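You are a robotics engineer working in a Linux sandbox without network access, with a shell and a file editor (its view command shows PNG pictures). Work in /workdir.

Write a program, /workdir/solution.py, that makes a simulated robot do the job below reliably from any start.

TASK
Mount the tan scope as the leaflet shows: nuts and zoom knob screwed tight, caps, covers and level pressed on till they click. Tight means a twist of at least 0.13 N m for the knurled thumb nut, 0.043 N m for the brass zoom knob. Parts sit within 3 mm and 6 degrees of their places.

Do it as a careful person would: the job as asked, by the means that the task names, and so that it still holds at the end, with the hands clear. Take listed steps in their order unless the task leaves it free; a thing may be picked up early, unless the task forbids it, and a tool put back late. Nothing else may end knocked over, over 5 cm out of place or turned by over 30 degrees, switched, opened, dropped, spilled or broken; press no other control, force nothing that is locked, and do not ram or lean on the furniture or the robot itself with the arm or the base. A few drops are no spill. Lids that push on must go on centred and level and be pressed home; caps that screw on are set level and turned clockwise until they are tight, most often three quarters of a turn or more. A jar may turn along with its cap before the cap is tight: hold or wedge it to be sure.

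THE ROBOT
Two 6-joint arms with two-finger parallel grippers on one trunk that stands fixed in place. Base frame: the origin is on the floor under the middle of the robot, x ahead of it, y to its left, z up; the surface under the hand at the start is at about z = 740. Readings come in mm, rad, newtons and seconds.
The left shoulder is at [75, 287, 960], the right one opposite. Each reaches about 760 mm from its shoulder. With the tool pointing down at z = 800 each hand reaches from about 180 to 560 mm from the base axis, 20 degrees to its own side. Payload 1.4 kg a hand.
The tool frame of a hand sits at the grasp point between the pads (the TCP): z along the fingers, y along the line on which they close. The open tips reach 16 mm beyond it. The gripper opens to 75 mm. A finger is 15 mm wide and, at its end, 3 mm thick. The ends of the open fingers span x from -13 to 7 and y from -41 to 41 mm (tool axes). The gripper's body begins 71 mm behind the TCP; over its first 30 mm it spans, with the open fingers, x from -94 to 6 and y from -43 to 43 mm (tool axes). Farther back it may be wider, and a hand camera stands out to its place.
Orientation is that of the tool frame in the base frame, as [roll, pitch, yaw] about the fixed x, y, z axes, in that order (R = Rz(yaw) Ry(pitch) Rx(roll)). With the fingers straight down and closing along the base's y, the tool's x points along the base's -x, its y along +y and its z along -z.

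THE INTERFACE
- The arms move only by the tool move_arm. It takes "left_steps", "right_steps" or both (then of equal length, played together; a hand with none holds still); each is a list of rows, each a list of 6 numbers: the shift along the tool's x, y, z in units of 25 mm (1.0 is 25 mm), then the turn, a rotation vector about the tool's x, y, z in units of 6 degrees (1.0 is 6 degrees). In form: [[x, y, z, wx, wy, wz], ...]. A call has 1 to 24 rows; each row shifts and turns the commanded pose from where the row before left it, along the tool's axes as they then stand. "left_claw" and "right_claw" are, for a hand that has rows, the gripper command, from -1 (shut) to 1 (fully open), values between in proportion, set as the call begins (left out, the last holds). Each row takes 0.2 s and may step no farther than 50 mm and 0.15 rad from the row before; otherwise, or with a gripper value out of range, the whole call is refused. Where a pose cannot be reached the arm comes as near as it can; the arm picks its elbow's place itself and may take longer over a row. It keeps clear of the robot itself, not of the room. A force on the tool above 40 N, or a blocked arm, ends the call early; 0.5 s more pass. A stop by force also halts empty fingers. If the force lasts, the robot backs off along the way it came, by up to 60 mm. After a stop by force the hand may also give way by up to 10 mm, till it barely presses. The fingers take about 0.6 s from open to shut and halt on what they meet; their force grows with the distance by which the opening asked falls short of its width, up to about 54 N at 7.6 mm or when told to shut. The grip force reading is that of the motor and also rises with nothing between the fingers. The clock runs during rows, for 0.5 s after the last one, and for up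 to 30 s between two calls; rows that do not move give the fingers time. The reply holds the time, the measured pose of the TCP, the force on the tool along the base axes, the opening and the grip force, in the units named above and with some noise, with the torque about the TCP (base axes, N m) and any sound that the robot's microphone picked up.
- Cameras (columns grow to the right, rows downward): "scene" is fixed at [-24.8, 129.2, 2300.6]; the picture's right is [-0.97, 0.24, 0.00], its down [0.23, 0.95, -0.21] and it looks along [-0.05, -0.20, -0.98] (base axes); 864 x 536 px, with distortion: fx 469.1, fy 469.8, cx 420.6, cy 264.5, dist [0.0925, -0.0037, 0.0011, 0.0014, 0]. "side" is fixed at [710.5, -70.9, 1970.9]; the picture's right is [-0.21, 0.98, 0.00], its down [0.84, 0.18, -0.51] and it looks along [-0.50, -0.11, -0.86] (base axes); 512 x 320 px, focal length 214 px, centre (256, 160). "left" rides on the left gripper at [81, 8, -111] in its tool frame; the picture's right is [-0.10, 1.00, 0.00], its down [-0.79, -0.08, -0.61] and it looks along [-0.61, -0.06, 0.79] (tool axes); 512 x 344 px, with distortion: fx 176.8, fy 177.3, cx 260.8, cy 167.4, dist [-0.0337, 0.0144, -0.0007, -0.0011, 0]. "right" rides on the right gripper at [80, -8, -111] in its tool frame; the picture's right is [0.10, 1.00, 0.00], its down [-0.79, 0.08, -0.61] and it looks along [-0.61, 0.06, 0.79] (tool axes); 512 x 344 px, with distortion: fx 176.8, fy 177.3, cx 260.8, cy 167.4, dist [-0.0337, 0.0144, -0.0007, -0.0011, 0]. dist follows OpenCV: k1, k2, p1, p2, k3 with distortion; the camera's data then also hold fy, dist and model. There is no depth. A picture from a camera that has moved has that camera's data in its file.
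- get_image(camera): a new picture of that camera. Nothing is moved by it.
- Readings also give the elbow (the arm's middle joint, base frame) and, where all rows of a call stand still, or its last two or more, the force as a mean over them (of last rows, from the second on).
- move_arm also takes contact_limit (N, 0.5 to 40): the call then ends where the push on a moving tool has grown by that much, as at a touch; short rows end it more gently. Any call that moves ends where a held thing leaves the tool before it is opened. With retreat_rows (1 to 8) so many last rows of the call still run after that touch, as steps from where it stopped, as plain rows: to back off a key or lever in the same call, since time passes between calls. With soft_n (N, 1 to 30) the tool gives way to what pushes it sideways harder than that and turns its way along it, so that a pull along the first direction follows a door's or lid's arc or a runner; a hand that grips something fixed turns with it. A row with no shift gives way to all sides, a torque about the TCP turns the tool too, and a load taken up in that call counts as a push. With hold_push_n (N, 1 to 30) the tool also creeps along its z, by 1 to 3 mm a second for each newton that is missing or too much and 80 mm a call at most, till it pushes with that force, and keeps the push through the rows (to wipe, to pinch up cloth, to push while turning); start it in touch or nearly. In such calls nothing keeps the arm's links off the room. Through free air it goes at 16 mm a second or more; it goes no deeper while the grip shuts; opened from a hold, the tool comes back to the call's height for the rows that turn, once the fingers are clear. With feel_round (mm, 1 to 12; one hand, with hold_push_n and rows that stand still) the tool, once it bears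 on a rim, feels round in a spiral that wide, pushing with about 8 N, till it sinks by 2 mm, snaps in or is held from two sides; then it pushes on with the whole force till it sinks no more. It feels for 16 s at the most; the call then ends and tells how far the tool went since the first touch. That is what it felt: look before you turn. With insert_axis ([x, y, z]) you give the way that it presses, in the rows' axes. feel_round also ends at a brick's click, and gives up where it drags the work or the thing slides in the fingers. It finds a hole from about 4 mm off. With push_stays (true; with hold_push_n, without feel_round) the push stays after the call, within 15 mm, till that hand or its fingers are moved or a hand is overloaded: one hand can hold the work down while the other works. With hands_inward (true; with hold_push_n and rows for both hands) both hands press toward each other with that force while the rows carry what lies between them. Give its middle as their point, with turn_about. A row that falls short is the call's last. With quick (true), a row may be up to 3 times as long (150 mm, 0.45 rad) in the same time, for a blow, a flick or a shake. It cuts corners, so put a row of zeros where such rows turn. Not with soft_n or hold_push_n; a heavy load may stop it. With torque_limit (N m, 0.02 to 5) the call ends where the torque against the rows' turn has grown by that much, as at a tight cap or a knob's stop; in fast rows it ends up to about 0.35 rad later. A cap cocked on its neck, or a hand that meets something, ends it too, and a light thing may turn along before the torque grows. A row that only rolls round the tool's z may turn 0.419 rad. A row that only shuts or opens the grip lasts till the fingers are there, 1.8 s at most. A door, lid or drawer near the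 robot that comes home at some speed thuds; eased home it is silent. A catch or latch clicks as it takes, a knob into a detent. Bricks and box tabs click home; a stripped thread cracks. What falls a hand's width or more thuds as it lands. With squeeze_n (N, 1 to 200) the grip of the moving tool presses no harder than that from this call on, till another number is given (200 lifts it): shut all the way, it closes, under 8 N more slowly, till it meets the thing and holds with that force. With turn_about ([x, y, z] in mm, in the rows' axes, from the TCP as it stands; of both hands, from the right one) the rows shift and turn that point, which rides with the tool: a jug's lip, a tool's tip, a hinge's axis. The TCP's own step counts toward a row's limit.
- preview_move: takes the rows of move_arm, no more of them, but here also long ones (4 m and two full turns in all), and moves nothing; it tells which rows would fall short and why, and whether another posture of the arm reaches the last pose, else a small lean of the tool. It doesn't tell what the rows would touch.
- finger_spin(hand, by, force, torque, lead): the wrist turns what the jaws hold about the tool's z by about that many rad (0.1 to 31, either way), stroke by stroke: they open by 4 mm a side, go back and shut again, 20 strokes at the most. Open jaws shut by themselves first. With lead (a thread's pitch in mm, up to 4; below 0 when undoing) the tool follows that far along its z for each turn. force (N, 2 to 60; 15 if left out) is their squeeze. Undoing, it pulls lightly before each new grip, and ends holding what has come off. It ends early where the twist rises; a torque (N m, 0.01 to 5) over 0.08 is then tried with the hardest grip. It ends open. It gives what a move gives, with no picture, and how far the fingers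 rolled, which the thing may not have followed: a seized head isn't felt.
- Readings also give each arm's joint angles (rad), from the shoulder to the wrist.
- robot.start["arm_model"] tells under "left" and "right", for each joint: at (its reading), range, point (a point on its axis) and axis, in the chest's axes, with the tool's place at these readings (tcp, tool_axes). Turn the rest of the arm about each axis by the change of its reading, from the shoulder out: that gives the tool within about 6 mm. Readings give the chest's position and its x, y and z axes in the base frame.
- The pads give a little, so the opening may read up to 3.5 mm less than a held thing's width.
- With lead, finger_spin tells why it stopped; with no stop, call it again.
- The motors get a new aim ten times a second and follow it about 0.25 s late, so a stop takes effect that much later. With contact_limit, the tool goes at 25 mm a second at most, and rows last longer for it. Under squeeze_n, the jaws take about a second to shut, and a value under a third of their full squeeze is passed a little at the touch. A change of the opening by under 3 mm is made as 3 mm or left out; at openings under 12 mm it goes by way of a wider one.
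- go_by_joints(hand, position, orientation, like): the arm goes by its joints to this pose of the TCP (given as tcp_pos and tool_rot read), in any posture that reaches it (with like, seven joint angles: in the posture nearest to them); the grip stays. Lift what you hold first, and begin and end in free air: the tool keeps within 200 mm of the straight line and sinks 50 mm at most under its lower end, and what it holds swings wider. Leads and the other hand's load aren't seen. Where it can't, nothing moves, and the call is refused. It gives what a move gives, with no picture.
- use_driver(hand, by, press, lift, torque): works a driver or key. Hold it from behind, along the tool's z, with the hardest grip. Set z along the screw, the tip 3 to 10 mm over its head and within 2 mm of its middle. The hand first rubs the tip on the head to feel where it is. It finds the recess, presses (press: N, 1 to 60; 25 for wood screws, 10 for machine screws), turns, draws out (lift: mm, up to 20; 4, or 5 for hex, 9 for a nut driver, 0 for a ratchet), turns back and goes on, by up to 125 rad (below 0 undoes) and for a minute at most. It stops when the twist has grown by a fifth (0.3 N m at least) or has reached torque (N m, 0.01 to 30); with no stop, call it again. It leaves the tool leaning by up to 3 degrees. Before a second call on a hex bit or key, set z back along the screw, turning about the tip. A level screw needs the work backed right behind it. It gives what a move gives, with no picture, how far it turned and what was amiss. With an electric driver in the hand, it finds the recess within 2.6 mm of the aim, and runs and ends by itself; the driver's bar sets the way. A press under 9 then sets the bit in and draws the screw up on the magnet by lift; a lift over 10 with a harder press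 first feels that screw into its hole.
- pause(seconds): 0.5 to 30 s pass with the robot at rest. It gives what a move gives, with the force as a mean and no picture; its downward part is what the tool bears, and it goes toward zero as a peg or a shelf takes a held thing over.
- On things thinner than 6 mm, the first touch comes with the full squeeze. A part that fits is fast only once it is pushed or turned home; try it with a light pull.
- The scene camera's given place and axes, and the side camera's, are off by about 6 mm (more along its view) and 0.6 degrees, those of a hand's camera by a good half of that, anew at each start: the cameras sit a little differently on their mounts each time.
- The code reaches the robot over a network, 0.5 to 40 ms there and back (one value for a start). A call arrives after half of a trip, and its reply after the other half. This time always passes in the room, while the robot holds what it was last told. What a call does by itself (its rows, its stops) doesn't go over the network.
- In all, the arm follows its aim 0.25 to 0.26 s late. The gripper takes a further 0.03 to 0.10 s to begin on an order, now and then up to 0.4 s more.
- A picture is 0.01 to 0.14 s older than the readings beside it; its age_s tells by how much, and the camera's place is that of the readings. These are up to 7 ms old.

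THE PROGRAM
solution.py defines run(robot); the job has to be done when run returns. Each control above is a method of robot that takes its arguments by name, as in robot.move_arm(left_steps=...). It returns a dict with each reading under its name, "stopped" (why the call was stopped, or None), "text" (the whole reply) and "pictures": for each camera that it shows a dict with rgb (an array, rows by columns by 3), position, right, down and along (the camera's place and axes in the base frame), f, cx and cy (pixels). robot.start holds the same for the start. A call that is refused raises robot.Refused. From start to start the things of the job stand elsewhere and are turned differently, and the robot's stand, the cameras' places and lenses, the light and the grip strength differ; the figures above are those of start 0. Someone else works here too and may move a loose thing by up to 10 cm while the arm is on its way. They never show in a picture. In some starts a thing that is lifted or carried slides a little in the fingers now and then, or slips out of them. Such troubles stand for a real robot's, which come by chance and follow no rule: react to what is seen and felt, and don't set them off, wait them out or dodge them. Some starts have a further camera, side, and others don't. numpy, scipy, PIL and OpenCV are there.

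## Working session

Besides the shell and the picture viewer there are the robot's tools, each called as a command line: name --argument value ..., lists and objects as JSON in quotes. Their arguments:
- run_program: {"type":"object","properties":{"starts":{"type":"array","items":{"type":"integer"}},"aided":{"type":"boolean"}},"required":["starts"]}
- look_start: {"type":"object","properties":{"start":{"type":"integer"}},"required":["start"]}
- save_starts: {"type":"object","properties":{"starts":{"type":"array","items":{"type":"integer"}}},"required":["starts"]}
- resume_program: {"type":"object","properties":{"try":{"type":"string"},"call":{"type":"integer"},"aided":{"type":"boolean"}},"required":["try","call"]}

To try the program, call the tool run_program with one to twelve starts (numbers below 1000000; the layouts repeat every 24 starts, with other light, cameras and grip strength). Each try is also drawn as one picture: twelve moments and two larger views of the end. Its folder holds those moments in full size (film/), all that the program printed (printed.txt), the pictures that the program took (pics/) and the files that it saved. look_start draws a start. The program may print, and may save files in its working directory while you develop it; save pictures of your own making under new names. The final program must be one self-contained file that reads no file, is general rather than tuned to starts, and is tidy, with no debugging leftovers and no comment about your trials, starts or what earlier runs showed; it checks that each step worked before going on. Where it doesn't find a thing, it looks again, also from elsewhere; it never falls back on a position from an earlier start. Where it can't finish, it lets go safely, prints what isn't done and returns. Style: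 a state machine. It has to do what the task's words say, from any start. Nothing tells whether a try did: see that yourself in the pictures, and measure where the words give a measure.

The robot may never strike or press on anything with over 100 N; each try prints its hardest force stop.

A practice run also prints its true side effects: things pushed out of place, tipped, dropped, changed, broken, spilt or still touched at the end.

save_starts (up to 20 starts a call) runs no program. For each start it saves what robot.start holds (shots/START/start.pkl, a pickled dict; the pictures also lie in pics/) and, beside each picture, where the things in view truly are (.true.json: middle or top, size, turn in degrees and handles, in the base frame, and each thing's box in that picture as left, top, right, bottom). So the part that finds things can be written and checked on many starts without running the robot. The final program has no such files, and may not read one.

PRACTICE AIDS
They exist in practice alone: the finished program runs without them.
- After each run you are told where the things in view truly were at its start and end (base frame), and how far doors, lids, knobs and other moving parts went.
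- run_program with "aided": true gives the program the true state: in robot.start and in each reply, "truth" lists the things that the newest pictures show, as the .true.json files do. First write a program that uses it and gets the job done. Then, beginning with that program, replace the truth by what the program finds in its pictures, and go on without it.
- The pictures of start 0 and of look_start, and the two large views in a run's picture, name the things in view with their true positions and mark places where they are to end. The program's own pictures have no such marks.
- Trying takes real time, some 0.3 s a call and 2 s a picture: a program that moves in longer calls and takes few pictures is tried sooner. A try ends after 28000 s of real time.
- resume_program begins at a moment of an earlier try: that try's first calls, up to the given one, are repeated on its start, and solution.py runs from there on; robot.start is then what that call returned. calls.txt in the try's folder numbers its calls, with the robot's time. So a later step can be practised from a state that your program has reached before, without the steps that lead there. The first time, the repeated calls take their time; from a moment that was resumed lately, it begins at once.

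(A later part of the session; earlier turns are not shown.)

```bash
cd /workdir; cat src/k_kit.py src/g_arm.py
```

```text
# ---------------------------------------------------------------------------
# The leaflet's steps, and the grips that suit each part
# ---------------------------------------------------------------------------

PITCH = 0.8


class Thread:
    """loose: how far above its seat the part stands before it is turned; top and width: of its head;
    snug and firm: the twists in N m that end the running down and the tightening."""

    def __init__(self, loose, top, width, snug, firm):
        self.loose, self.top, self.width, self.snug, self.firm = loose, top, width, snug, firm


class Step:
    """A part's seat in its host's frame. Above the seat, the part meets the host's rim at 'entry'
    and is surely in below 'inside', no more than 'play' to the side. It is let go at one of the
    'drops'. A thread too short to be felt is tried by a 'twist' and a pull. Against a push from
    the side, the work is held down at one of the 'braces', in the jig's frame."""

    def __init__(self, name, kind, host, seat, entry, inside, play=2.6, drops=(0.0,), snaps=False,
                 thread=None, twist=0, braces=()):
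        self.name, self.kind, self.host, self.seat = name, kind, host, seat
        self.entry, self.inside, self.play = entry, inside, play
        self.snaps, self.thread, self.twist, self.braces = snaps, thread, twist, braces
        self.drops = (thread.loose,) if thread else drops
        self.falls = len(drops) > 1


NUT_THREAD = Thread(loose=4.7, top=14.5, width=20.4, snug=0.1, firm=0.27)
KNOB_THREAD = Thread(loose=4.0, top=17.0, width=14.0, snug=0.04, firm=0.085)
NUT_HEIGHT = SADDLE_TOP + EAR + 14.2
CAP_TOP = [(0, 0, AXIS_HEIGHT + 38.7)]
NUT_TOPS = [(x, y, NUT_HEIGHT + NUT_THREAD.top) for x in (-STUD_X, STUD_X) for y in (-STUD_Y, STUD_Y)]
STEPS = [
    Step("scope", "scope", "jig", pose((0, 0, AXIS_HEIGHT)), 20, 3, play=1.5),
    Step("red strap", "red strap", "jig", pose((0, -STUD_Y, SADDLE_TOP)), 15.7, 12.5, drops=(4, 7, 10)),
    Step("plain strap", "plain strap", "jig", pose((0, STUD_Y, SADDLE_TOP)), 15.7, 12.5, drops=(4, 7, 10)),
    *(Step("%s %s nut" % (side, end), "nut", "jig", pose((x, y, NUT_HEIGHT)), 9.2, 7, thread=NUT_THREAD)
      for side, x in (("far", STUD_X), ("near", -STUD_X)) for end, y in (("right", -STUD_Y), ("left", STUD_Y))),
    Step("zoom knob", "knob", "scope", pose((0, BOSS_Y, 40)), 6.3, 9, thread=KNOB_THREAD, twist=50),
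    Step("large cap", "large cap", "scope", pose((0, 0, 28.7)), 13.8, 9.5, snaps=True),
    Step("small cap", "small cap", "scope", pose((-28.7, 0, 0), rot(Y, -90)), 12, 8, snaps=True,
         braces=CAP_TOP + NUT_TOPS),
    Step("big cover", "big cover", "scope", pose((0, -159, 0), rot(X, 90)), 13, 9, snaps=True, braces=CAP_TOP),
    Step("small cover", "small cover", "scope", pose((0, 159, 0), rot(X, -90)), 13, 9, snaps=True, braces=CAP_TOP),
    Step("level", "level", "red strap", pose((0, 0, SEAT_TOP - 8)), 8, 5, snaps=True),
]


def leaned(point, closing, width, leans, depths=(9, 11.5), cost=0.0, lean_cost=0.02, start=-Z, **details):
    """Grips from above the part, leaned about the closing line, with the camera on either side."""
    return [grip_at(point, sign * closing, rot(closing, lean) @ start, width, depth,
                    cost=cost + lean_cost * abs(lean) + 0.3 * (depth - depths[0]), **details)
            for lean in leans for sign in (1, -1) for depth in depths]


def round_grips(height, width, length, depths=(9, 11)):
    """Grips across a round part at some height of it, also for tight places, and grips from end to end."""
    rim = (-max(width / 2 - 7, 0), 0, 0)
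    return (leaned((0, 0, height), Y, width, range(0, 181, 10), depths, lean_cost=0)
            + leaned((0, 0, height), Y, width, range(0, 181, 15), depths[-1:], cost=3, lean_cost=0, play=6)
            + leaned(rim, Z, length, [0], (9, 11.5), cost=2, start=X)
            + leaned(rim, Z, length, [0], (9, 11.5), cost=5, start=X, play=6))


def scope_grips():
    """Across its saddle, by its top turret, or round its tube from any side."""
    saddle = leaned((-6, 0, 0), X, 48.4, range(-50, 51, 10), (9,))
    turret = [leaned((0, 0, 27), rot(Z, yaw) @ X, 22, range(-30, 31, 10), (9,), cost=7) for yaw in range(0, 180, 45)]
    tube = [leaned((0, y, 0), rot(Y, roll) @ X, 30, (-15, 0, 15), (8,), cost=5, start=rot(Y, roll) @ -Z)
            for y in (-31, 31) for roll in range(0, 360, 15)]
    return sum(turret + tube, saddle)


@functools.cache
def grips_of(kind):
    slight, steep, sideways = range(0, 51, 10), range(0, 136, 15), range(-45, 46, 15)
    ends = leaned((0, 0, 4.5), X, 71.6, steep, (9, 12), cost=6, lean_cost=0)
    ears = [grip for x in (-28, 28) for grip in leaned((x, -1, EAR / 2), Z, EAR, sideways, (9,), cost=1, start=Y)]
    tips = [grip for x in (-10.5, 10.5) for grip in leaned((x, -3, 14), Z, 12, sideways, (9,), cost=5, start=Y)]
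    grips = {
        "scope": scope_grips,
        "red strap": lambda: (leaned((0, 0, 22), Y, 19.6, slight) + ends + ears
                              + leaned((0, 0, 24.5), X, 21.6, steep, (10, 12), cost=1, lean_cost=0)),
        "plain strap": lambda: leaned((0, 0, 17.5), Y, 19.6, slight, (8,)) + ends + ears,
        "level": lambda: (leaned((0, 0, 15), Y, 15.2, slight, (10, 12)) + tips
                          + leaned((0, 0, 14), X, 29.2, steep, (10, 12), cost=0.5, lean_cost=0)
                          + leaned((0, -2.5, 15.5), X, 29.2, (37, 40, 50, 53, 56), (11, 12.5), cost=1, lean_cost=0)),
        "nut": lambda: round_grips(8.7, 20.4, 29) + leaned((0, 0, -7), Y, 10.8, (120, 135, 150), cost=1),
        "knob": lambda: round_grips(10, 14, 34, (9, 12)) + leaned((0, 0, 3), Y, 14, (120, 135, 150), (11, 13), cost=1),
        "large cap": lambda: round_grips(2.5, 33.8, 20),
        "small cap": lambda: (round_grips(2.5, 28, 19.4)
                              + leaned((0, 0, 5.5), Y, 28, range(60, 91, 5), (9, 11), cost=1, lean_cost=0)),
        "big cover": lambda: round_grips(1, 58, 17.4, (8,)),
        "small cover": lambda: round_grips(1, 47.2, 17.4, (8,)),
    }[kind]()
    return [grip for grip in grips if grip.fits(SHAPES[kind])]


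# ---------------------------------------------------------------------------
# One arm: its readings, its moves and its fingers
# ---------------------------------------------------------------------------

WIDEST = 75.0
SCOPE_WEIGHT = 0.55
PLAY = spreads(1.2, 0.25)
STILL = [0.0] * 6


class Trouble(Exception):
    """A step went wrong in a way that looking again may mend."""


def reading_of(reply, side):
    return pose(reply[side + "_tcp_pos"], Rotation.from_euler("xyz", reply[side + "_tool_rot"]).as_matrix())


class Hand(Frame):
    """The tool frame: the last link and a little play that changes as the arm moves."""

    kind, found, opening = "hand", True, WIDEST

    @property
    def mesh(self):
        return hand_shape(round(self.opening, 1))


class Arm:
    def __init__(self, robot, belief, side, heard):
        self.robot, self.side, self.heard = robot, side, heard
        self.sign = 1 if side == "left" else -1
        self.links = Linkage(belief, side)
        self.hand = Hand(belief, self.links, pose(), PLAY)
        self.command = reading_of(robot.start, side)
        self.mount = inverse(self.command) @ Picture(robot.start["pictures"][side]).given
        self.camera = Frame(belief, self.hand, self.mount, spreads((3, 2.5, 4), 0.3))
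        self.held = self.held_width = self.gain = None
        self.trim, self.mishaps = np.zeros(6), []
        self.links.follow(joints_from_reading(side, robot.start[side + "_joint angles"]), self.command)
        self.take(robot.start)

    @property
    def tool(self):
        return self.hand.pose

    def follow(self, joints, reading):
        keep = math.exp(-travel_between(self.links.reading, reading) / 300)
        lag = self.links.lag
        self.links.follow(joints, reading)
        self.hand.correct(-(1 - keep) * twist_between(pose(), self.hand.local))
        self.hand.forget(keep, PLAY * math.sqrt(1.005 - keep ** 2 + 0.02 * abs(lag - self.links.lag)[0]))

    def take(self, reply):
        """Takes in the readings after a call."""
        self.follow(joints_from_reading(self.side, reply[self.side + "_joint angles"]), reading_of(reply, self.side))
        self.hand.opening = reply[self.side + "_gripper_width"]
        text = reply.get("text", "")
        self.stopped, self.fell_short = reply.get("stopped"), "short by" in text
        self.heard += [line for line in text.splitlines() if line.startswith("heard")]

    def picture(self):
        """A new picture. Its camera's place tells whether the arm has crept since the last readings."""
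        picture = Picture(self.robot.get_image(camera=self.side)["pictures"][self.side])
        reading, links = picture.given @ inverse(self.mount), self.links
        if travel_between(links.reading, reading) > 0.6:
            self.follow(solve(self.side, reading @ inverse(links.residue)), reading)
        return picture

    def joints_for(self, tools):
        return self.links.joints_for(tools @ inverse(self.hand.local))

    def tool_at(self, joints):
        return self.reading_at(joints + self.links.effects @ self.links.values) @ self.hand.local

    def balls_at(self, tools, opening):
        return Balls(self.side, self.joints_for(tools), opening)

    def shyness(self, tools):
        """A cost for tool poses near those where something has just gone wrong."""
        return sum(5 * np.exp(-(travel_between(tools, mishap) / 60) ** 2) for mishap in self.mishaps)

    def reading_at(self, joints):
        return forward(self.side, joints) @ self.links.residue

    def command_for(self, tool, force=(0, 0, 0)):
        """The command under which the soft joints hold the tool at a pose while it pushes with a force."""
        joints = self.joints_for(tool)
        _, points, axes = chain(self.side, joints)
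        bend = np.cross(axes, tool[:3, 3] - points) @ force / STIFFNESS
        return nudged(self.reading_at(joints + bend), self.trim)

    def send(self, rows, opening=None, **options):
        options[self.side + "_steps"] = rows
        if opening is not None:
            options[self.side + "_claw"] = float(np.clip(2 * opening / WIDEST - 1, -1, 1))
        self.take(self.robot.move_arm(**options))

    def drive(self, commands, rest=0, step=45.0, **options):
        """Takes the commanded pose through these poses, a row or more each; False if the move was stopped."""
        rows = []
        for command in commands:
            start, twist = self.command, twist_between(self.command, command)
            count = math.ceil(max(norm(twist[:3]) / step, norm(twist[3:]) / (0.4 if "quick" in options else 0.14), 0.1))
            for share in np.arange(1, count + 1) / count:
                move = inverse(self.command) @ nudged(start, share * twist)
                rows.append(np.r_[move[:3, 3] / 25, rotvec(move) / (6 * DEG)].tolist())
                self.command = nudged(start, share * twist)
        rows += [STILL] * rest
        for part in np.array_split(rows, math.ceil(len(rows) / 24)):
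            self.send(part.tolist(), **options)
            if self.stopped or self.fell_short:
                self.command = self.links.reading
                return False
        return True

    def glide(self, tool, step=10.0, gain=1.0, **options):
        """Moves the tool straight to a pose, 'step' millimetres a row at most."""
        twist = gain * twist_between(self.links.reading, self.reading_at(self.joints_for(tool)))
        count = max(math.ceil(norm(twist[:3]) / step), math.ceil(norm(twist[3:]) / (step / 100)), 1)
        return self.drive([nudged(self.command, twist * k / count) for k in range(1, count + 1)], **options)

    def miss(self, tool):
        twist = twist_between(self.tool, tool)
        return math.hypot(norm(twist[:3]), 25 * norm(twist[3:]))

    def settle(self, tool, within=1.0, tries=4):
        """The joints stick and slip, so the last millimetre takes several cautious steps."""
        for _ in range(tries):
            miss = self.miss(tool)
            if miss < within or norm(self.command[:3, 3] - self.links.reading[:3, 3]) > 14:
                break
            self.glide(tool, 6.0, max(0.55, 1 - 1 / miss))
        if self.miss(tool) < 4:
            self.trim = twist_between(self.links.reading, self.command)
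        return self.miss(tool)

    def sweep(self, path, **options):
        """Follows a finely sampled joint path, easing in and out."""
        commands = [self.command] + [self.reading_at(joints) for joints in path[1:]]
        steps = [twist_between(a, b) for a, b in zip(commands, commands[1:])]
        length = np.r_[0, np.cumsum([max(norm(step[:3]) / 42, norm(step[3:]) / 0.13) for step in steps])]
        count = math.ceil(length[-1] + 2)
        speeds = np.minimum(np.minimum(np.arange(1, count + 1) / 2, np.arange(count, 0, -1) / 3), 1)
        rows = []
        for mark in np.cumsum(speeds) / speeds.sum() * length[-1]:
            k = min(np.searchsorted(length, mark), len(steps)) - 1
            rows.append(nudged(commands[k], steps[k] * (mark - length[k]) / max(length[k + 1] - length[k], 1e-9)))
        arrived = self.drive(rows, rest=1, **options)
        # After a stop the command is known only roughly, and every rest in free air tells a little about it.
        self.command = nudged(self.command, 0.25 * twist_between(self.command, self.links.reading))
        return arrived

    def fingers(self, opening, **options):
        self.send([STILL], opening=opening, **options)
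        return self.hand.opening

    def pick_up(self, part, grip):
        """The shut pads centre the part and square it, unless it was far askew;
        along them it stays where it was seen."""
        part.hand_to(self.hand)
        ideal = inverse(grip.local)
        seen, point = part.mesh.nearest_spin(part.local, ideal), apply(ideal, grip.point)
        slip, tilt = (apply(seen, grip.point) - point) * (1, 0, 1), twist_between(ideal, seen)[3:]
        askew = (tilt - np.clip(tilt, -5 * DEG, 5 * DEG)) * (0.7, 0, 0.7)
        part.local = pose(point + slip, turn(askew + Y * tilt)) @ pose(-point) @ ideal
        squareness = (0.4, 2, 0.4) if part.mesh.round else (1.2, 2, 1.2)
        part.forget(np.array([1, 0, 1, 0, 1, 0]), spreads((0.6, 0.2, 0.6), squareness + np.abs(askew) / DEG))
        self.held, self.held_width = part, self.hand.opening
        self.links.load = SCOPE_WEIGHT if part.kind == "scope" else 0.0

    def part_with(self):
        self.held, self.links.load = None, 0.0

    def grips(self):
        return self.hand.opening > max(self.held_width - 6, 2)
```

```bash
cd /workdir; cat src/j_plan.py
```

```text
# ---------------------------------------------------------------------------
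# Planning: routes through free air, and grips that suit both ends of a move
# ---------------------------------------------------------------------------

BACK_OFF = 30.0
# The hand camera's line of sight to what the fingers hold.
SIGHT = Hull(np.vstack([box_corners(span(x, 3), span(0, 5), span(z, 3)) for x, z in ((80, -111), (12, -8))]))


def joint_path(corners):
    """A finely sampled path along joint-space corners, with the corners rounded."""
    path = [corners[0]]
    for start, end in zip(corners, corners[1:]):
        count = math.ceil(np.abs(end - start) @ (500, 450, 350, 250, 150, 100) / 25)
        path += [start + (end - start) * k / count for k in range(1, count + 1)]
    path = np.array(path)
    for _ in range(3):
        path[1:-1] = (path[:-2] + 2 * path[1:-1] + path[2:]) / 4
    return path


def route(world, arm, goal, opening):
    """The lowest joint path to a tool pose that keeps the hand and its load clear."""
    openings = sorted((round(opening), round(arm.hand.opening)))
    hulls = list(hand_hulls(*openings))
    if arm.held:
        hulls.append(Hull(apply(arm.held.local, arm.held.mesh.vertices)))
    corners = np.vstack([hull.corners for hull in hulls])
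    clearance, other = Clearance(world, [arm.held]), world.other(arm)
    beside = other.balls_at(other.tool, other.hand.opening)
    ends = [(arm.links.joints, arm.tool), (arm.joints_for(goal), goal)]

    def rise(joints, tool, height, way):
        lift = height - apply(clearance.to_board @ tool, corners)[:, 2].min()
        lifts = np.linspace(0, max(lift, 0), math.ceil(max(lift, 0) / 20) + 1)[1:]
        tools = [shifted(tool, Z * step + way * min(step / 60, 1)) for step in lifts]
        return [joints] + [np.clip(arm.joints_for(above), LOWEST + 0.04, HIGHEST - 0.04) for above in tools]

    def lack(path):
        """By how much a path comes too close to the things, the trunk or the other arm."""
        tools = arm.tool_at(path)
        balls = Balls(arm.side, path, openings[1])
        rooms = np.array([[clearance.of(hulls, tool) for tool in tools],
                          balls.room_at_trunk(), balls.room_beside(beside)])
        needs = np.array([[22], [12 + 2 * arm.shyness(goal)], [50]])
        for end in (0, -1):
            distances = np.linalg.norm(tools[:, :3, 3] - tools[end, :3, 3], axis=1)
            needs = np.minimum(needs, rooms[:, [end]] - 3 + 0.1 * distances)
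        return ((needs - rooms) * [[1], [0.7], [0.2]]).max()

    options = []
    for way, height in itertools.product((0 * X, 50 * X, 80 * arm.sign * Y), (-50, 60, 100, 130, 160, 200, 250)):
        path = joint_path(rise(*ends[0], height, way) + rise(*ends[1], height, way)[::-1])
        options.append((lack(path), path))
        if options[-1][0] <= 0:
            break
    worst, path = min(options, key=lambda option: round(option[0]))
    if worst > 6:
        raise Trouble("no free way for the %s hand" % arm.side)
    return path


def reach_cost(arm, tools):
    """Grows towards the joints' limits; infinite out of reach and on the other arm's side."""
    room = room_in_joints(arm.joints_for(tools))
    wrists = tools[:, :3, 3] - tools[:, :3, :3] @ WRIST_TO_TCP
    own_side = np.minimum(tools[:, 1, 3] * arm.sign, wrists[:, 1] * arm.sign) > -230
    return np.where((room > 0.03) & own_side, 0.12 / np.maximum(room, 0.03), np.inf)


def crowding(arm, tools, opening, others=()):
    """A cost for coming near the trunk, or near the other arm in any of some postures."""
    balls = arm.balls_at(tools, opening)
    room = balls.room_at_trunk()
    costs = np.where(room > 8, np.maximum(25 - room, 0) / 8, np.inf) + arm.shyness(tools)
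    if others:
        room = np.min([balls.room_beside(other) for other in others], 0)
        costs = costs + np.where(room > 10, np.maximum(55 - room, 0) / 10, np.inf)
    return costs


def cheapest(clearance, tools, costs, free):
    """The index of the cheapest tool pose that passes a test and stays over the board, or None."""
    for index in np.argsort(costs)[:300]:
        if costs[index] < 20 and free(tools[index]) and clearance.overhang(tools[index]) < 40:
            return index
    return None


VIEW_ANGLES = np.mgrid[-90:91:15, -20:61:10, -30:31:30].reshape(3, -1).T
VIEW_AXES = np.array([hand_axes(*angles) for angles in VIEW_ANGLES])


def vantage(world, arms, points, distance, without=(), across=None, others=(), besides=()):
    """An arm and a tool pose from which its camera sees some points, past the fingers and past the
    things: from above, or else across a line of sight. Gives None where there is no such pose."""
    bodies = [body for body in world.bodies() if body not in without and body not in [arm.hand for arm in arms]]
    clearance, target, options = Clearance(world, besides=besides), points.mean(0), []
    for arm in arms:
        tools, costs = [], []
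        for aside, farther in itertools.product((0, -25, 25), (1, 1.3)):
            ray = rot(Y, -17) @ rot(X, aside) @ Z
            sights = VIEW_AXES @ ray
            tools.append(pose(target - VIEW_AXES @ (arm.mount[:3, 3] + distance * farther * ray), VIEW_AXES))
            slant = np.arccos(-sights[:, 2]) / DEG
            costs.append(np.abs(VIEW_ANGLES) @ (1 / 60, 0, 1 / 60) + abs(aside) / 25 + 5 * (farther - 1)
                         + (np.abs(slant - 10) / 15 if across is None else slant / 40 + 5 * (sights @ across) ** 2))
        tools = np.concatenate(tools)
        costs = np.concatenate(costs) + reach_cost(arm, tools) - arm.sign * target[1] / 200
        tools, costs = tools[costs < 12], costs[costs < 12]
        if len(tools):
            costs += 4 * crowding(arm, tools, WIDEST, others)
            if others:
                costs += crowding(arm, tools + pose((0, 50 * arm.sign, 70)) - pose(), WIDEST, others)
            for point in points:
                rays = (tools @ arm.mount)[:, :3, 3] - point
                depths = cast([(body.mesh, shifted(body.pose, -point)) for body in bodies], flatten(rays))[0]
                costs += 8 * (depths < rays[:, 2]) / len(points)
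            index = cheapest(clearance, tools, costs, lambda tool: clearance.of(hand_hulls(0, WIDEST), tool) > 24)
            options += [] if index is None else [(costs[index], arm, tools[index])]
    return min(options, key=lambda option: option[0])[1:] if options else None


def marks_of(mesh, frame):
    """A few points spread over a shape."""
    return apply(frame, mesh.cloud[np.linspace(0, len(mesh.cloud) - 1, 8).astype(int)])


BRACE_AXES = np.array([hand_axes(*angles) for angles in np.mgrid[-120:121:20, -45:46:15, -45:46:15].reshape(3, -1).T])


def brace_pose(world, arm, points, others):
    """A tool pose in which the shut fingertips stand on one of some points, the first if they can; or None."""
    tips = box_corners(FINGER[-1][1:3], (-FINGER[-1][4], FINGER[-1][4]), FINGER[-1][:1])
    reach = BRACE_AXES @ tips.mean(0)
    reach[:, 2] = (BRACE_AXES @ tips.T)[:, 2].min(1)
    tools = np.concatenate([pose(point - reach, BRACE_AXES) for point in points])
    above = tools + pose(BACK_OFF * Z) - pose()
    levers = np.linalg.norm((tools[:, :3, :3] @ (WRIST_TO_TCP + tips.mean(0)))[:, :2], axis=1)
    costs = np.maximum(reach_cost(arm, tools), reach_cost(arm, above)) + levers / 50
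    costs[len(BRACE_AXES):] += 1
    tools, above, costs = (value[costs < 15] for value in (tools, above, costs))
    costs += np.maximum(crowding(arm, tools, 0, others), crowding(arm, above, 0, others))
    clearance = Clearance(world)
    index = cheapest(clearance, tools, costs,
                     lambda tool: clearance.of_hand(hand_hulls(0, 0), shifted(tool, 6 * Z)) > 3)
    return None if index is None else tools[index]


SHOVE_AXES = np.array([hand_axes(*angles) for angles in np.mgrid[-150:151:15, -50:51:10, -70:71:10].reshape(3, -1).T])


def slides(world, part, clearance):
    """Level shifts that take a part past the things and leave it on the board, each with the room it has there."""
    things, plan = KDTree(clearance.things), KDTree(clearance.things[:, :2])
    points = apply(part.pose, part.mesh.cloud)
    least = min(things.query(points)[0].min(), 4) - 1
    for yaw, length in itertools.product(range(0, 360, 20), (60, 35)):
        shift = length * rot(Z, yaw) @ X
        passing = points + np.linspace(0, 1, 13)[:, None, None] * shift
        on_board = (np.abs(apply(clearance.to_board, points + shift)[:, :2]) < BOARD_HALF).all()
        if on_board and things.query(passing, distance_upper_bound=5)[0].min() > least:
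            yield shift, min(plan.query(passing[-1, :, :2])[0].mean(), 35)


class Shove:
    """One fingertip comes down behind a part and pushes it along the board."""

    def __init__(self, world, arm, opening, tool, shift):
        self.board, self.arm, self.opening = world.board, arm, opening
        self.tools = inverse(self.board.pose) @ self.passages(tool, shift)
        self.shift = shift @ self.board.pose[:3, :3]

    def tool(self, stage):
        return self.board.pose @ self.tools[stage]

    @staticmethod
    def passages(tools, shift):
        """The stages: far off, near, behind the part, halfway, at the end, and drawn back."""
        ends = tools + pose(shift) - pose()
        far, near = pose((0, 0, -70)), pose((0, 0, -18))
        return np.array([tools @ far, tools @ near, tools, (tools + ends) / 2, ends, ends @ far])


def plan_shove(world, part):
    """The best way to push a part out of a corner where no grip can get at it, or None."""
    around, beyond = Clearance(world), Clearance(world, [part])
    points = apply(part.pose, part.mesh.cloud)
    foot, options = np.r_[points[:, :2].mean(0), points[:, 2].min() + 3.5], []
    for (shift, room), opening, behind in itertools.product(slides(world, part, beyond), (0, WIDEST), (6, 11)):
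        way, offsets = unit(shift), points - foot
        rear = (offsets @ way)[np.abs(offsets @ np.cross(way, Z)) < 8].min() - behind
        sides = -np.sign(SHOVE_AXES[:, 2, 1])
        tips = pose(np.outer(sides, Y) * (opening / 2 + 1.3) + FINGER[-1][0] * Z)
        reach = (SHOVE_AXES @ tips[:, :3, 3:])[..., 0] - 6 * np.abs(SHOVE_AXES[:, 2, :1]) * Z
        tools = pose(foot + rear * way - reach, SHOVE_AXES)
        corners = np.vstack([hull.corners for hull in hand_hulls(opening, opening)])
        tools = tools[beyond.over_floor(corners, tools).min(1) > 2]
        poses = Shove.passages(tools, shift)
        for arm in world.arms:
            costs = reach_cost(arm, poses.reshape(-1, 4, 4)).reshape(len(poses), -1).max(0)
            costs += (35 - room) / 3 + 2 * tools[:, 2, 2] + 2 + opening / 40 + (11 - behind) / 3
            options += [(cost, arm, opening, tool, shift) for cost, tool in zip(costs, tools) if cost < 20]
    for _, arm, opening, tool, shift in sorted(options, key=lambda option: option[0])[:100000]:
        hulls, poses = hand_hulls(opening, opening), Shove.passages(tool, shift)
        if (all((around if stage < 3 else beyond).of_hand(hulls, poses[stage]) > 2 for stage in (2, 4, 3, 1, 0, 5))
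                and crowding(arm, poses, opening).max() < 2):
            return Shove(world, arm, opening, tool, shift)
    return None


class Grip:
    """A tool pose in a part's frame, with the part's width between the pads about a point of it."""

    def __init__(self, local, point, width, cost=0.0, play=13.0):
        self.local, self.point, self.width, self.cost = local, np.array(point, float), width, cost
        self.opening = min(width + play, WIDEST)
        self.hulls = hand_hulls(width, self.opening)
        self.corners = np.vstack([hull.corners for hull in self.hulls])

    def fits(self, mesh):
        """Whether only the pads touch the part."""
        points = apply(inverse(self.local), mesh.cloud).T
        return all(hull.distance(points, 8) > margin ** 2 - 1.9 for hull, margin in zip(self.hulls, HULL_MARGINS))


def grip_at(point, closing, approach, width, depth, **details):
    """The point lies between the pads, 'depth' beyond the TCP."""
    axes = np.array([np.cross(closing, approach), closing, approach]).T
    return Grip(pose(np.asarray(point) - axes @ (-1, 0, depth), axes), point, width, **details)


class Stance:
    """One way for a hand to be at a part: the part's frame, the tool's pose, and what it costs."""

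    def __init__(self, frame, tool, cost):
        self.frame, self.tool, self.cost = frame, tool, cost


class Site:
    """A place where a part is taken or left: its equally good frames there, and the way up from them."""

    LEAST_GAP = 1.0

    def __init__(self, clearance, frames, way_up=BACK_OFF * Z):
        self.clearance, self.frames, self.way_up = clearance, frames, way_up
        self.leasts, self.stances = {}, {}

    def tools(self, grip):
        """The part's frames, the tool's poses and their costs. The fingers should close level."""
        tools = self.frames @ grip.local
        return self.frames, tools, 8 * np.abs(tools[:, 2, 1])

    def passages(self, tools):
        """The other poses that the tool has to take here."""
        raised = tools.copy()
        raised[..., :3, 3] += self.way_up
        return [tools @ pose((0, 0, -BACK_OFF)), raised]

    def options(self, arm, grip):
        """As 'tools', with the cost of reaching them added."""
        frames, tools, costs = self.tools(grip)
        reach = reach_cost(arm, np.concatenate([tools] + self.passages(tools)))
        above = self.clearance.over_floor(grip.corners, tools).min(1) > self.LEAST_GAP
        return frames, tools, np.where(above, costs + reach.reshape(-1, len(tools)).max(0), np.inf)

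    def least(self, arm, grip):
        """A lower bound of the stance's cost."""
        if (arm, grip) not in self.leasts:
            self.leasts[arm, grip] = self.options(arm, grip)[2].min()
        return self.leasts[arm, grip]

    def stance(self, arm, grip):
        """The cheapest stance that is clear of everything, or None."""
        if (arm, grip) not in self.stances:
            self.stances[arm, grip] = self.best_stance(arm, grip)
        return self.stances[arm, grip]

    def best_stance(self, arm, grip):
        frames, tools, costs = self.options(arm, grip)
        best, bound = None, 21 - self.LEAST_GAP
        for index in np.argsort(costs):
            if costs[index] >= bound - 0.2:
                break
            gap, poses = math.inf, [tools[index]] + self.passages(tools[index])
            for tool in poses:
                gap = min(gap, self.clearance.of_hand(grip.hulls, tool)) if gap > self.LEAST_GAP else gap
            cost = costs[index] + (max(10 / gap - 1.5, 0) if gap > 1 else 10.5 - 2 * gap)
            if gap > self.LEAST_GAP and cost < bound:
                cost += (self.clearance.overhang(poses[0]) / 25 + crowding(arm, np.array(poses), grip.opening).max()
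                         + 2 * (self.clearance.of([SIGHT], poses[0]) < 0))
                if cost < bound:
                    best, bound = Stance(frames[index], poses[0], cost), cost
        return best


class Source(Site):
    """Where a part lies. A light one that is only to be laid down again may be taken askew.
    As a last resort the fingertips may brush what is beside it."""

    LEAST_GAP = -2.5

    def __init__(self, clearance, part, askew=False):
        super().__init__(clearance, part.pose @ part.mesh.spins)
        light = not part.mesh.round and part.kind != "scope"
        self.slants = [0, 7, -7, 14, -14, 21, -21, 28, -28] if askew and light else [0]

    def tools(self, grip):
        frames, tools, costs = super().tools(grip)
        if len(self.slants) == 1:
            return frames, tools, costs
        slanted = []
        for slant, (frame, tool) in itertools.product(self.slants, zip(frames, tools)):
            point = apply(frame, grip.point)
            slanted.append(pose(point, rot(unit(np.cross(tool[:3, 1], Z)), slant)) @ pose(-point) @ tool)
        count = len(self.slants)
        return (np.tile(frames, (count, 1, 1)), np.array(slanted),
                np.tile(costs, count) + np.repeat(np.abs(self.slants) / 6, len(frames)))


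class Seat(Site):
    """Where a step's part is to go."""

    LEAST_GAP = -1.0

    def __init__(self, clearance, step, seat):
        super().__init__(clearance, seat @ SHAPES[step.kind].spins, (step.entry + 15) * seat[:3, 2])
        self.step, self.seat = step, seat

    def tools(self, grip):
        drops = np.repeat(self.step.drops, len(self.frames))
        frames = np.tile(self.frames, (len(self.step.drops), 1, 1))
        frames[:, :3, 3] += np.outer(drops, self.seat[:3, 2])
        lever = math.hypot(*grip.local[:2, 2]) if self.step.snaps else 0
        return frames, frames @ grip.local, (drops - drops[0]) / 5 + lever

    def passages(self, tools):
        twist = self.seat @ pose(rotation=rot(Z, -self.step.twist)) @ inverse(self.seat)
        return super().passages(tools) + ([twist @ tools] if self.step.twist else [])

    def drop_of(self, stance):
        return apply(inverse(self.seat), stance.frame[:3, 3])[2]


def steady_rests(part):
    """The attitudes in which a part is laid down: upright, or on its side."""
    rests = part.mesh.rests
    if part.kind == "scope":
        return [rest for rest in rests if 0.2 < abs(rest[2, 2]) < 0.95 and rest[2, 2] > -0.5]
    upright = [rest for rest in rests if rest[2, 2] > 0.999 and part.kind not in ("nut", "knob")]
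    return upright + [rest for rest in rests if abs(rest[2, 2]) < 0.04 and (part.mesh.round or abs(rest[2, 1]) > 0.999)]


def free_sites(world, part, clearance):
    """Ways to lay a part down again on roomy spots all along the board; the scope also has its cradle."""
    cell, corner = 5.0, -BOARD_HALF - 200
    free = np.zeros(np.int32(-2 * corner / cell), np.uint8)
    free[40:-40, 40:-40] = 1
    taken = np.clip((apply(clearance.to_board, clearance.things)[:, :2] - corner) / cell, 0, np.array(free.shape) - 1)
    free[tuple(taken.astype(int).T)] = 0
    rooms = cell * cv2.distanceTransform(free, cv2.DIST_L2, 3)
    spots = np.mgrid[-120:121:15, -330:331:15, 0:1].reshape(3, -1).T
    places = apply(world.board.pose, spots)
    remoteness = np.abs(places[:, 0] - 360) / 12 + np.abs(np.abs(places[:, 1]) - 170) / 15
    lanes = np.digitize(places[:, 1], (-220, -80, 80, 220))
    frames = [ON_STANDS["scope"] @ pose(rotation=rot(Z, yaw)) for yaw in (0, 180) if part.kind == "scope"]
    for rest in steady_rests(part):
        for yaw in range(0, 360 // len(part.mesh.spins) if rest[2, 2] > 0.999 else 360, 30):
            laid = pose(rotation=rot(Z, yaw)) @ pose(-apply(rest, part.mesh.centre) * (1, 1, 0)) @ rest
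            foot = np.unique(np.rint(apply(laid, part.mesh.cloud)[:, :2] / 10) * 10, axis=0)
            room = rooms[tuple(np.moveaxis((spots[:, None, :2] + foot - corner) / cell, -1, 0).astype(int))].min(1)
            for lane in np.unique(lanes[room > 16]):
                merit = np.where((room > 16) & (lanes == lane), np.minimum(room, 50) - remoteness, -np.inf)
                frames.append(shifted(laid, spots[merit.argmax()]))
    return [Site(clearance, world.board.pose @ frame @ part.mesh.spins) for frame in frames]


class Move:
    """An arm takes a part with one grip at one site and leaves it at another."""

    def __init__(self, arm, grip, start, end, cost):
        self.arm, self.grip, self.site, self.cost = arm, grip, end, cost
        self.take, self.leave = start.stance(arm, grip), end.stance(arm, grip)


def cheapest_chain(costs, stages):
    """Costs are per site and way. Gives the least sum over one site of each stage, where each move
    keeps to one way, and the (site, way) entries that make it up."""
    totals, trail = np.zeros(1), []
    for here, there in zip(stages, stages[1:]):
        leaving = totals[:, None] + costs[here]
        arriving = leaving.min(0) + costs[there]
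        totals = arriving.min(1)
        trail.append((here, there, leaving.argmin(0), arriving.argmin(1)))
    index, entries = 0, []
    for here, there, origins, choices in trail[::-1]:
        way = choices[index]
        entries = [(here[origins[way]], way), (there[index], way)] + entries
        index = origins[way]
    return totals[0], entries


def plan_moves(ways, start, end, bound, stops=(), layings=0):
    """The first move of the cheapest way to the end, at the cost of all its moves, or None. The part is laid down
    at so many of the stops. Costs begin as lower bounds and are worked out only along the way that looks best."""
    sites = [start, end, *stops]
    stages = [[0]] + [np.arange(2, len(sites))] * layings + [[1]]
    shares = np.array([grip.cost / 2 for _, grip in ways])
    costs = shares + np.array([[site.least(*way) if site in (start, end) else 0 for way in ways] for site in sites])
    guessed, known = set(), set()
    while len(known) < 4000 and all(map(len, stages)):
        total, entries = cheapest_chain(costs, stages)
        vague = [entry for entry in entries if entry not in known]
        if total + 3 * layings >= bound:
            break
        if not vague:
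            return Move(*ways[entries[0][1]], start, sites[entries[1][0]], total + 3 * layings)
        site, way = min(vague)
        if site > 1 and way not in guessed:
            guessed.add(way)
            costs[2:, way] += [stop.least(*ways[way]) + 0.3 for stop in stops]
        else:
            known.add((site, way))
            stance = sites[site].stance(*ways[way])
            costs[site, way] = shares[way] + stance.cost if stance else math.inf
    return None


def least_cost(ways, site, bound):
    """What the cheapest stance at a site costs, up to the bound."""
    for arm, grip in sorted(ways, key=lambda way: way[1].cost + site.least(*way)):
        if grip.cost + site.least(arm, grip) < bound and site.stance(arm, grip):
            bound = min(bound, grip.cost + site.stance(arm, grip).cost)
    return bound
```

```bash
cd /workdir; cat dev/wrap.py; ls runs | tail -60 | tr '\n' ' '; nproc
```

```text
# dev wrapper: logs everything the job does
RESUME=None
def HOOK(j):
    if j.descent: j.descent.fast=False
def sid(): return int(os.getcwd().split('start')[-1].split('_')[0])
CTX={}
def truth_near(w,part):
    rec=w.arms[0].robot; T=rec.truth or []
    B=[t for t in T if t['name']=='green work board']
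    if B: CTX['B']=np.array([*B[0]['centre'][:2],752.]); CTX['Byaw']=B[0]['yaw']
    if 'B' not in CTX or not T: return ''
    c=apply(w.on_board(part),part.mesh.centre)
    ts=sorted([t for t in T if TN.get(t['name'])==part.kind or part.kind=='jig' and 'jig' in t['name']],key=lambda t:norm(np.array(t['centre'])-CTX['B']-c))
    return 'bel %s'%c.round(1)+(' true %s y%d t%d'%((np.array(ts[0]['centre'])-CTX['B']).astype(int),ts[0]['yaw'],ts[0]['tilt']) if ts else '')
def wrap(cls,name,after=None,before=None):
    f=getattr(cls,name) if cls else globals()[name]
    @functools.wraps(f)
    def g(*a,**k):
        b=before(*a,**k) if before else None; t=time.process_time(); r=f(*a,**k)
        if after: after(r,b,time.process_time()-t,*a,**k)
        return r
    if cls: setattr(cls,name,g)
    else: globals()[name]=g
def a_look(view,T0,dt,w,arm,watch=(),picture=None):
    n=arm.robot.n
    log('   look',n,arm.side,tw(twist_between(T0,inverse(w.board.pose)@arm.tool)),fitstr(view.fits),'jig',tw(twist_between(pose(),w.jig.local)),'%.1fs'%dt)
    if arm.held: log('    held',tw(twist_between(inverse(CTX['job'].move.grip.local),arm.held.local)),truth_near(w,arm.held))
    open(f'v_{n:04d}_{arm.side}.pkl','wb').write(dumps(([(b.kind,inverse(arm.camera.pose)@b.pose) for b in w.bodies()],[a.hand.opening for a in w.arms],arm.gain)))
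wrap(World,'look',a_look,lambda w,arm,*a,**k:inverse(w.board.pose)@arm.tool)
def a_send(r,b,dt,arm,rows,opening=None,**k):
    extra=[l for l in arm.robot.last['text'].split('\n') if l and not l.startswith(('left','right','time_s','chest','stopped','stops so far'))]
    if arm.stopped or extra: log('   !',arm.robot.n,arm.side,(arm.stopped or '')[:110],extra)
    if opening is not None and len(rows)<3: log('   fingers',arm.robot.n,opening,'->',arm.hand.opening,arm.robot.last[arm.side+'_gripper_force'])
wrap(Arm,'send',a_send)
def force(arm): return np.array(arm.robot.last[arm.side+'_contact_force'])
def a_settle(r,n,dt,arm,tool,*a): log('   settle %.1f in %d'%(r,arm.robot.n-n),'trim',tw(arm.trim))
wrap(Arm,'settle',a_settle,lambda arm,*a:arm.robot.n)
def a_cmd(r,b,dt,d,h,f=0):
    e=twist_between(d.tool(h),d.arm.tool)
    log('   cmd',d.arm.robot.n,'h %.1f f %d'%(h,f),'off',d.offset.round(1),'rot',(e[3:]/DEG).round(1),'F',(force(d.arm)@d.host.pose[:3,:3]@d.axes).round(0),truth_near(d.world,d.part))
wrap(Descent,'command',a_cmd)
wrap(Descent,'enter',lambda r,b,dt,d,step,drop:log('  ENTER',step.name,r,'aim',b,'h %.1f'%d.height),lambda d,*a:d.offset_at(d.line)[:2].round(1))
def a_stroke(r,b,dt,t,firm,look): log('   stroke',t.arm.robot.n,'firm' if firm else '','stop' if r[0] else '','%.0f'%r[1],'sum %.2f'%(t.turned/360),'off',tw(twist_between(t.tool(t.yaw),t.arm.tool)),truth_near(t.world,t.part))
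wrap(Turning,'stroke',a_stroke)
wrap(Turning,'__init__',lambda r,b,dt,t,*a:log('  turning',t.arm.side,t.first,t.last,'lean %.0f'%angle_between(t.grip.local[:3,2],-Z),'%.1fs'%dt))
def sg(s): return '%s %s tilt %.0f q%.2f s%.2f m%.0f%s'%(s.kind,apply(s.local,SHAPES[s.kind].centre).round(),angle_between(s.local[:3,2],Z),s.quality,s.share,s.merit,'*'*int(s.convincing))
def a_judge(r,b,dt,s,*a):
    if CTX.get('conf'): log('    judge',sg(s))
wrap(Sighting,'__init__',a_judge)
def a_conf(r,b,dt,w,view,part): CTX['conf']=0; log('  confirm',part.kind,r,part.found,truth_near(w,part),'%.1fs'%dt)
wrap(None,'confirm',a_conf,lambda *a:CTX.update(conf=1))
def a_disc(r,parts,dt,w,views):
    log('  discover',len(views),r,[p.kind for p in parts if not p.found],'%.1fs'%dt,'|',audit(w,alltruth(sid())) if len(parts)>11 else [truth_near(w,p) for p in parts if p.found])
wrap(None,'discover',a_disc,lambda w,v:w.missing())
def a_vant(r,b,dt,w,arms,pts,*a,**k): log('   vantage',r and (r[0].side,r[1][:3,3].round(),r[1][:3,2]),'%.1fs'%dt)
wrap(None,'vantage',a_vant)
def a_bp(r,b,dt,w,arm,*a): log('  brace_pose',arm.side,None if r is None else (apply(inverse(w.jig.pose),r[:3,3]).round(),r[:3,2],r[:3,0]),'%.1fs'%dt)
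wrap(None,'brace_pose',a_bp)
def a_bear(r,b,dt,br): log('  braced',tw(twist_between(br.tool(0),br.arm.tool)),'F',force(br.arm))
wrap(Brace,'bear_down',a_bear)
wrap(None,'plan_shove',lambda r,b,dt,w,p:log('  shove',r and (r.arm.side,r.opening,r.shift.round(),r.tools[2].round(2).tolist()),'%.1fs'%dt,'RSS',__import__('resource').getrusage(0).ru_maxrss//1024))
def a_route(r,b,dt,w,arm,*a):
    if dt>1: log('   route %.1fs'%dt,len(r))
wrap(None,'route',a_route)
def a_choose(r,b,dt,j):
    if r.__name__=='approach':
        m=j.move; log('  plan',j.part.kind,j.world.on_board(j.part)[:3,3].round(),m.arm.side,type(m.site).__name__,'cost %.1f (%.1f %.1f %.1f)'%(m.cost,m.grip.cost,m.take.cost,m.leave.cost),'w',m.grip.width,'take z,x',m.take.tool[:3,2],m.take.tool[:3,0],'leave',m.leave.tool[:3,2],m.leave.tool[:3,0],'%.1fs'%dt)
wrap(Job,'choose',a_choose)
def a_rel(r,b,dt,j):
    p=j.part; log('  released',p.kind,truth_near(j.world,p))
wrap(Job,'release',a_rel)
def a_isat(r,b,dt,j,p,frame): log('  is_at',p.kind,r,apply(inverse(frame),p.pose[:3,3]).round(1),'%.1f'%p.mesh.turn_between(p.pose,frame))
wrap(Job,'is_at',a_isat)
def a_tight(r,b,dt,j):
    s=j.todo[0]; p=j.mounted[s]; log('  tightened',apply(inverse(j.seat_of(s)),p.pose[:3,3]).round(1),truth_near(j.world,p))
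wrap(Job,'tighten',a_tight)
def state_logger(name):
    f=getattr(Job,name)
    @functools.wraps(f)
    def g(j):
        CTX['state']=name; rec=j.robot; log('STATE',name,j.todo[0].name if j.todo else '-','call',rec.n,'t %.0f'%rec.t,'cpu %.0f'%time.process_time())
        if name in('choose','carry','tighten','assist','insert','inspect','search','recover'): save(j,name)
        try: return f(j)
        except Exception as e:
            log('TROUBLE' if isinstance(e,Trouble) else 'CRASH '+traceback.format_exc(),name,e); raise
    setattr(Job,name,g)
for _n in 'find_board search choose dislodge approach grasp set_aside carry assist insert release tighten inspect recover finish'.split():
    if hasattr(Job,_n): state_logger(_n)
class _P(_P):
    def persistent_id(s,o):
        if isinstance(o,Step): return ('step',STEPS.index(o))
        if isinstance(o,Rec): return ('rec',)
        if isinstance(o,(Mesh,)): return next((('mesh',k) for k,m in SHAPES.items() if m is o),None)
        return super().persistent_id(o)
    def reducer_override(s,o):
        if isinstance(o,Site):
            d=dict(vars(o)); d['leasts']={}; d['stances']={}; return (object.__new__,(type(o),),d)
        return NotImplemented
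class _U(_U):
    def persistent_load(s,p):
        if isinstance(p,str): return globals()[p]
        return STEPS[p[1]] if p[0]=='step' else SHAPES[p[1]] if p[0]=='mesh' else CTX.get('rec')
def save(j,name): open(f'ck_{j.robot.n:04d}_{name}.pkl','wb').write(dumps(j))
def load_ck(run,n):
    f=sorted(glob.glob(f'/workdir/runs/{run}/ck_{n:04d}_*.pkl'))[0]
    return loads(open(f,'rb').read()),f.split(f'ck_{n:04d}_')[1][:-4]
def run(robot):
    if RESUME:
        CTX['rec']=rec=Rec(robot,RESUME[1]); rec.last=robot.start; j,state=load_ck(*RESUME); CTX['job']=j
        _s=getattr(j,HOOK(j) or state); Job.find_board=lambda self:_s; j.run()
    else:
        rec=Rec(robot); CTX['job']=j=Job(rec); j.run()
    log('END',[s.name for s in j.todo],'t %.0f'%rec.t,'calls',rec.n,'cpu %.0f'%time.process_time())
    log('RSS',__import__('resource').getrusage(0).ru_maxrss//1024)
026_start3 026_start4 026_start5 026_start6 026_start7 026_start8 026_start9 027_start12 027_start13 027_start14 027_start15 027_start16 027_start17 027_start18 027_start19 027_start20 027_start21 027_start22 027_start23 028_start0 028_start10 028_start13 028_start14 028_start15 028_start16 028_start20 028_start22 028_start3 028_start4 028_start8 028_start9 029_start25 029_start30 029_start35 029_start9 030_start100 030_start101 030_start102 030_start103 030_start104 030_start105 030_start106 030_start107 030_start108 030_start109 030_start110 030_start111 031_start102 032_start112 032_start113 032_start114 032_start115 032_start116 032_start117 032_start118 032_start119 032_start120 032_start121 032_start122 032_start123 2
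```

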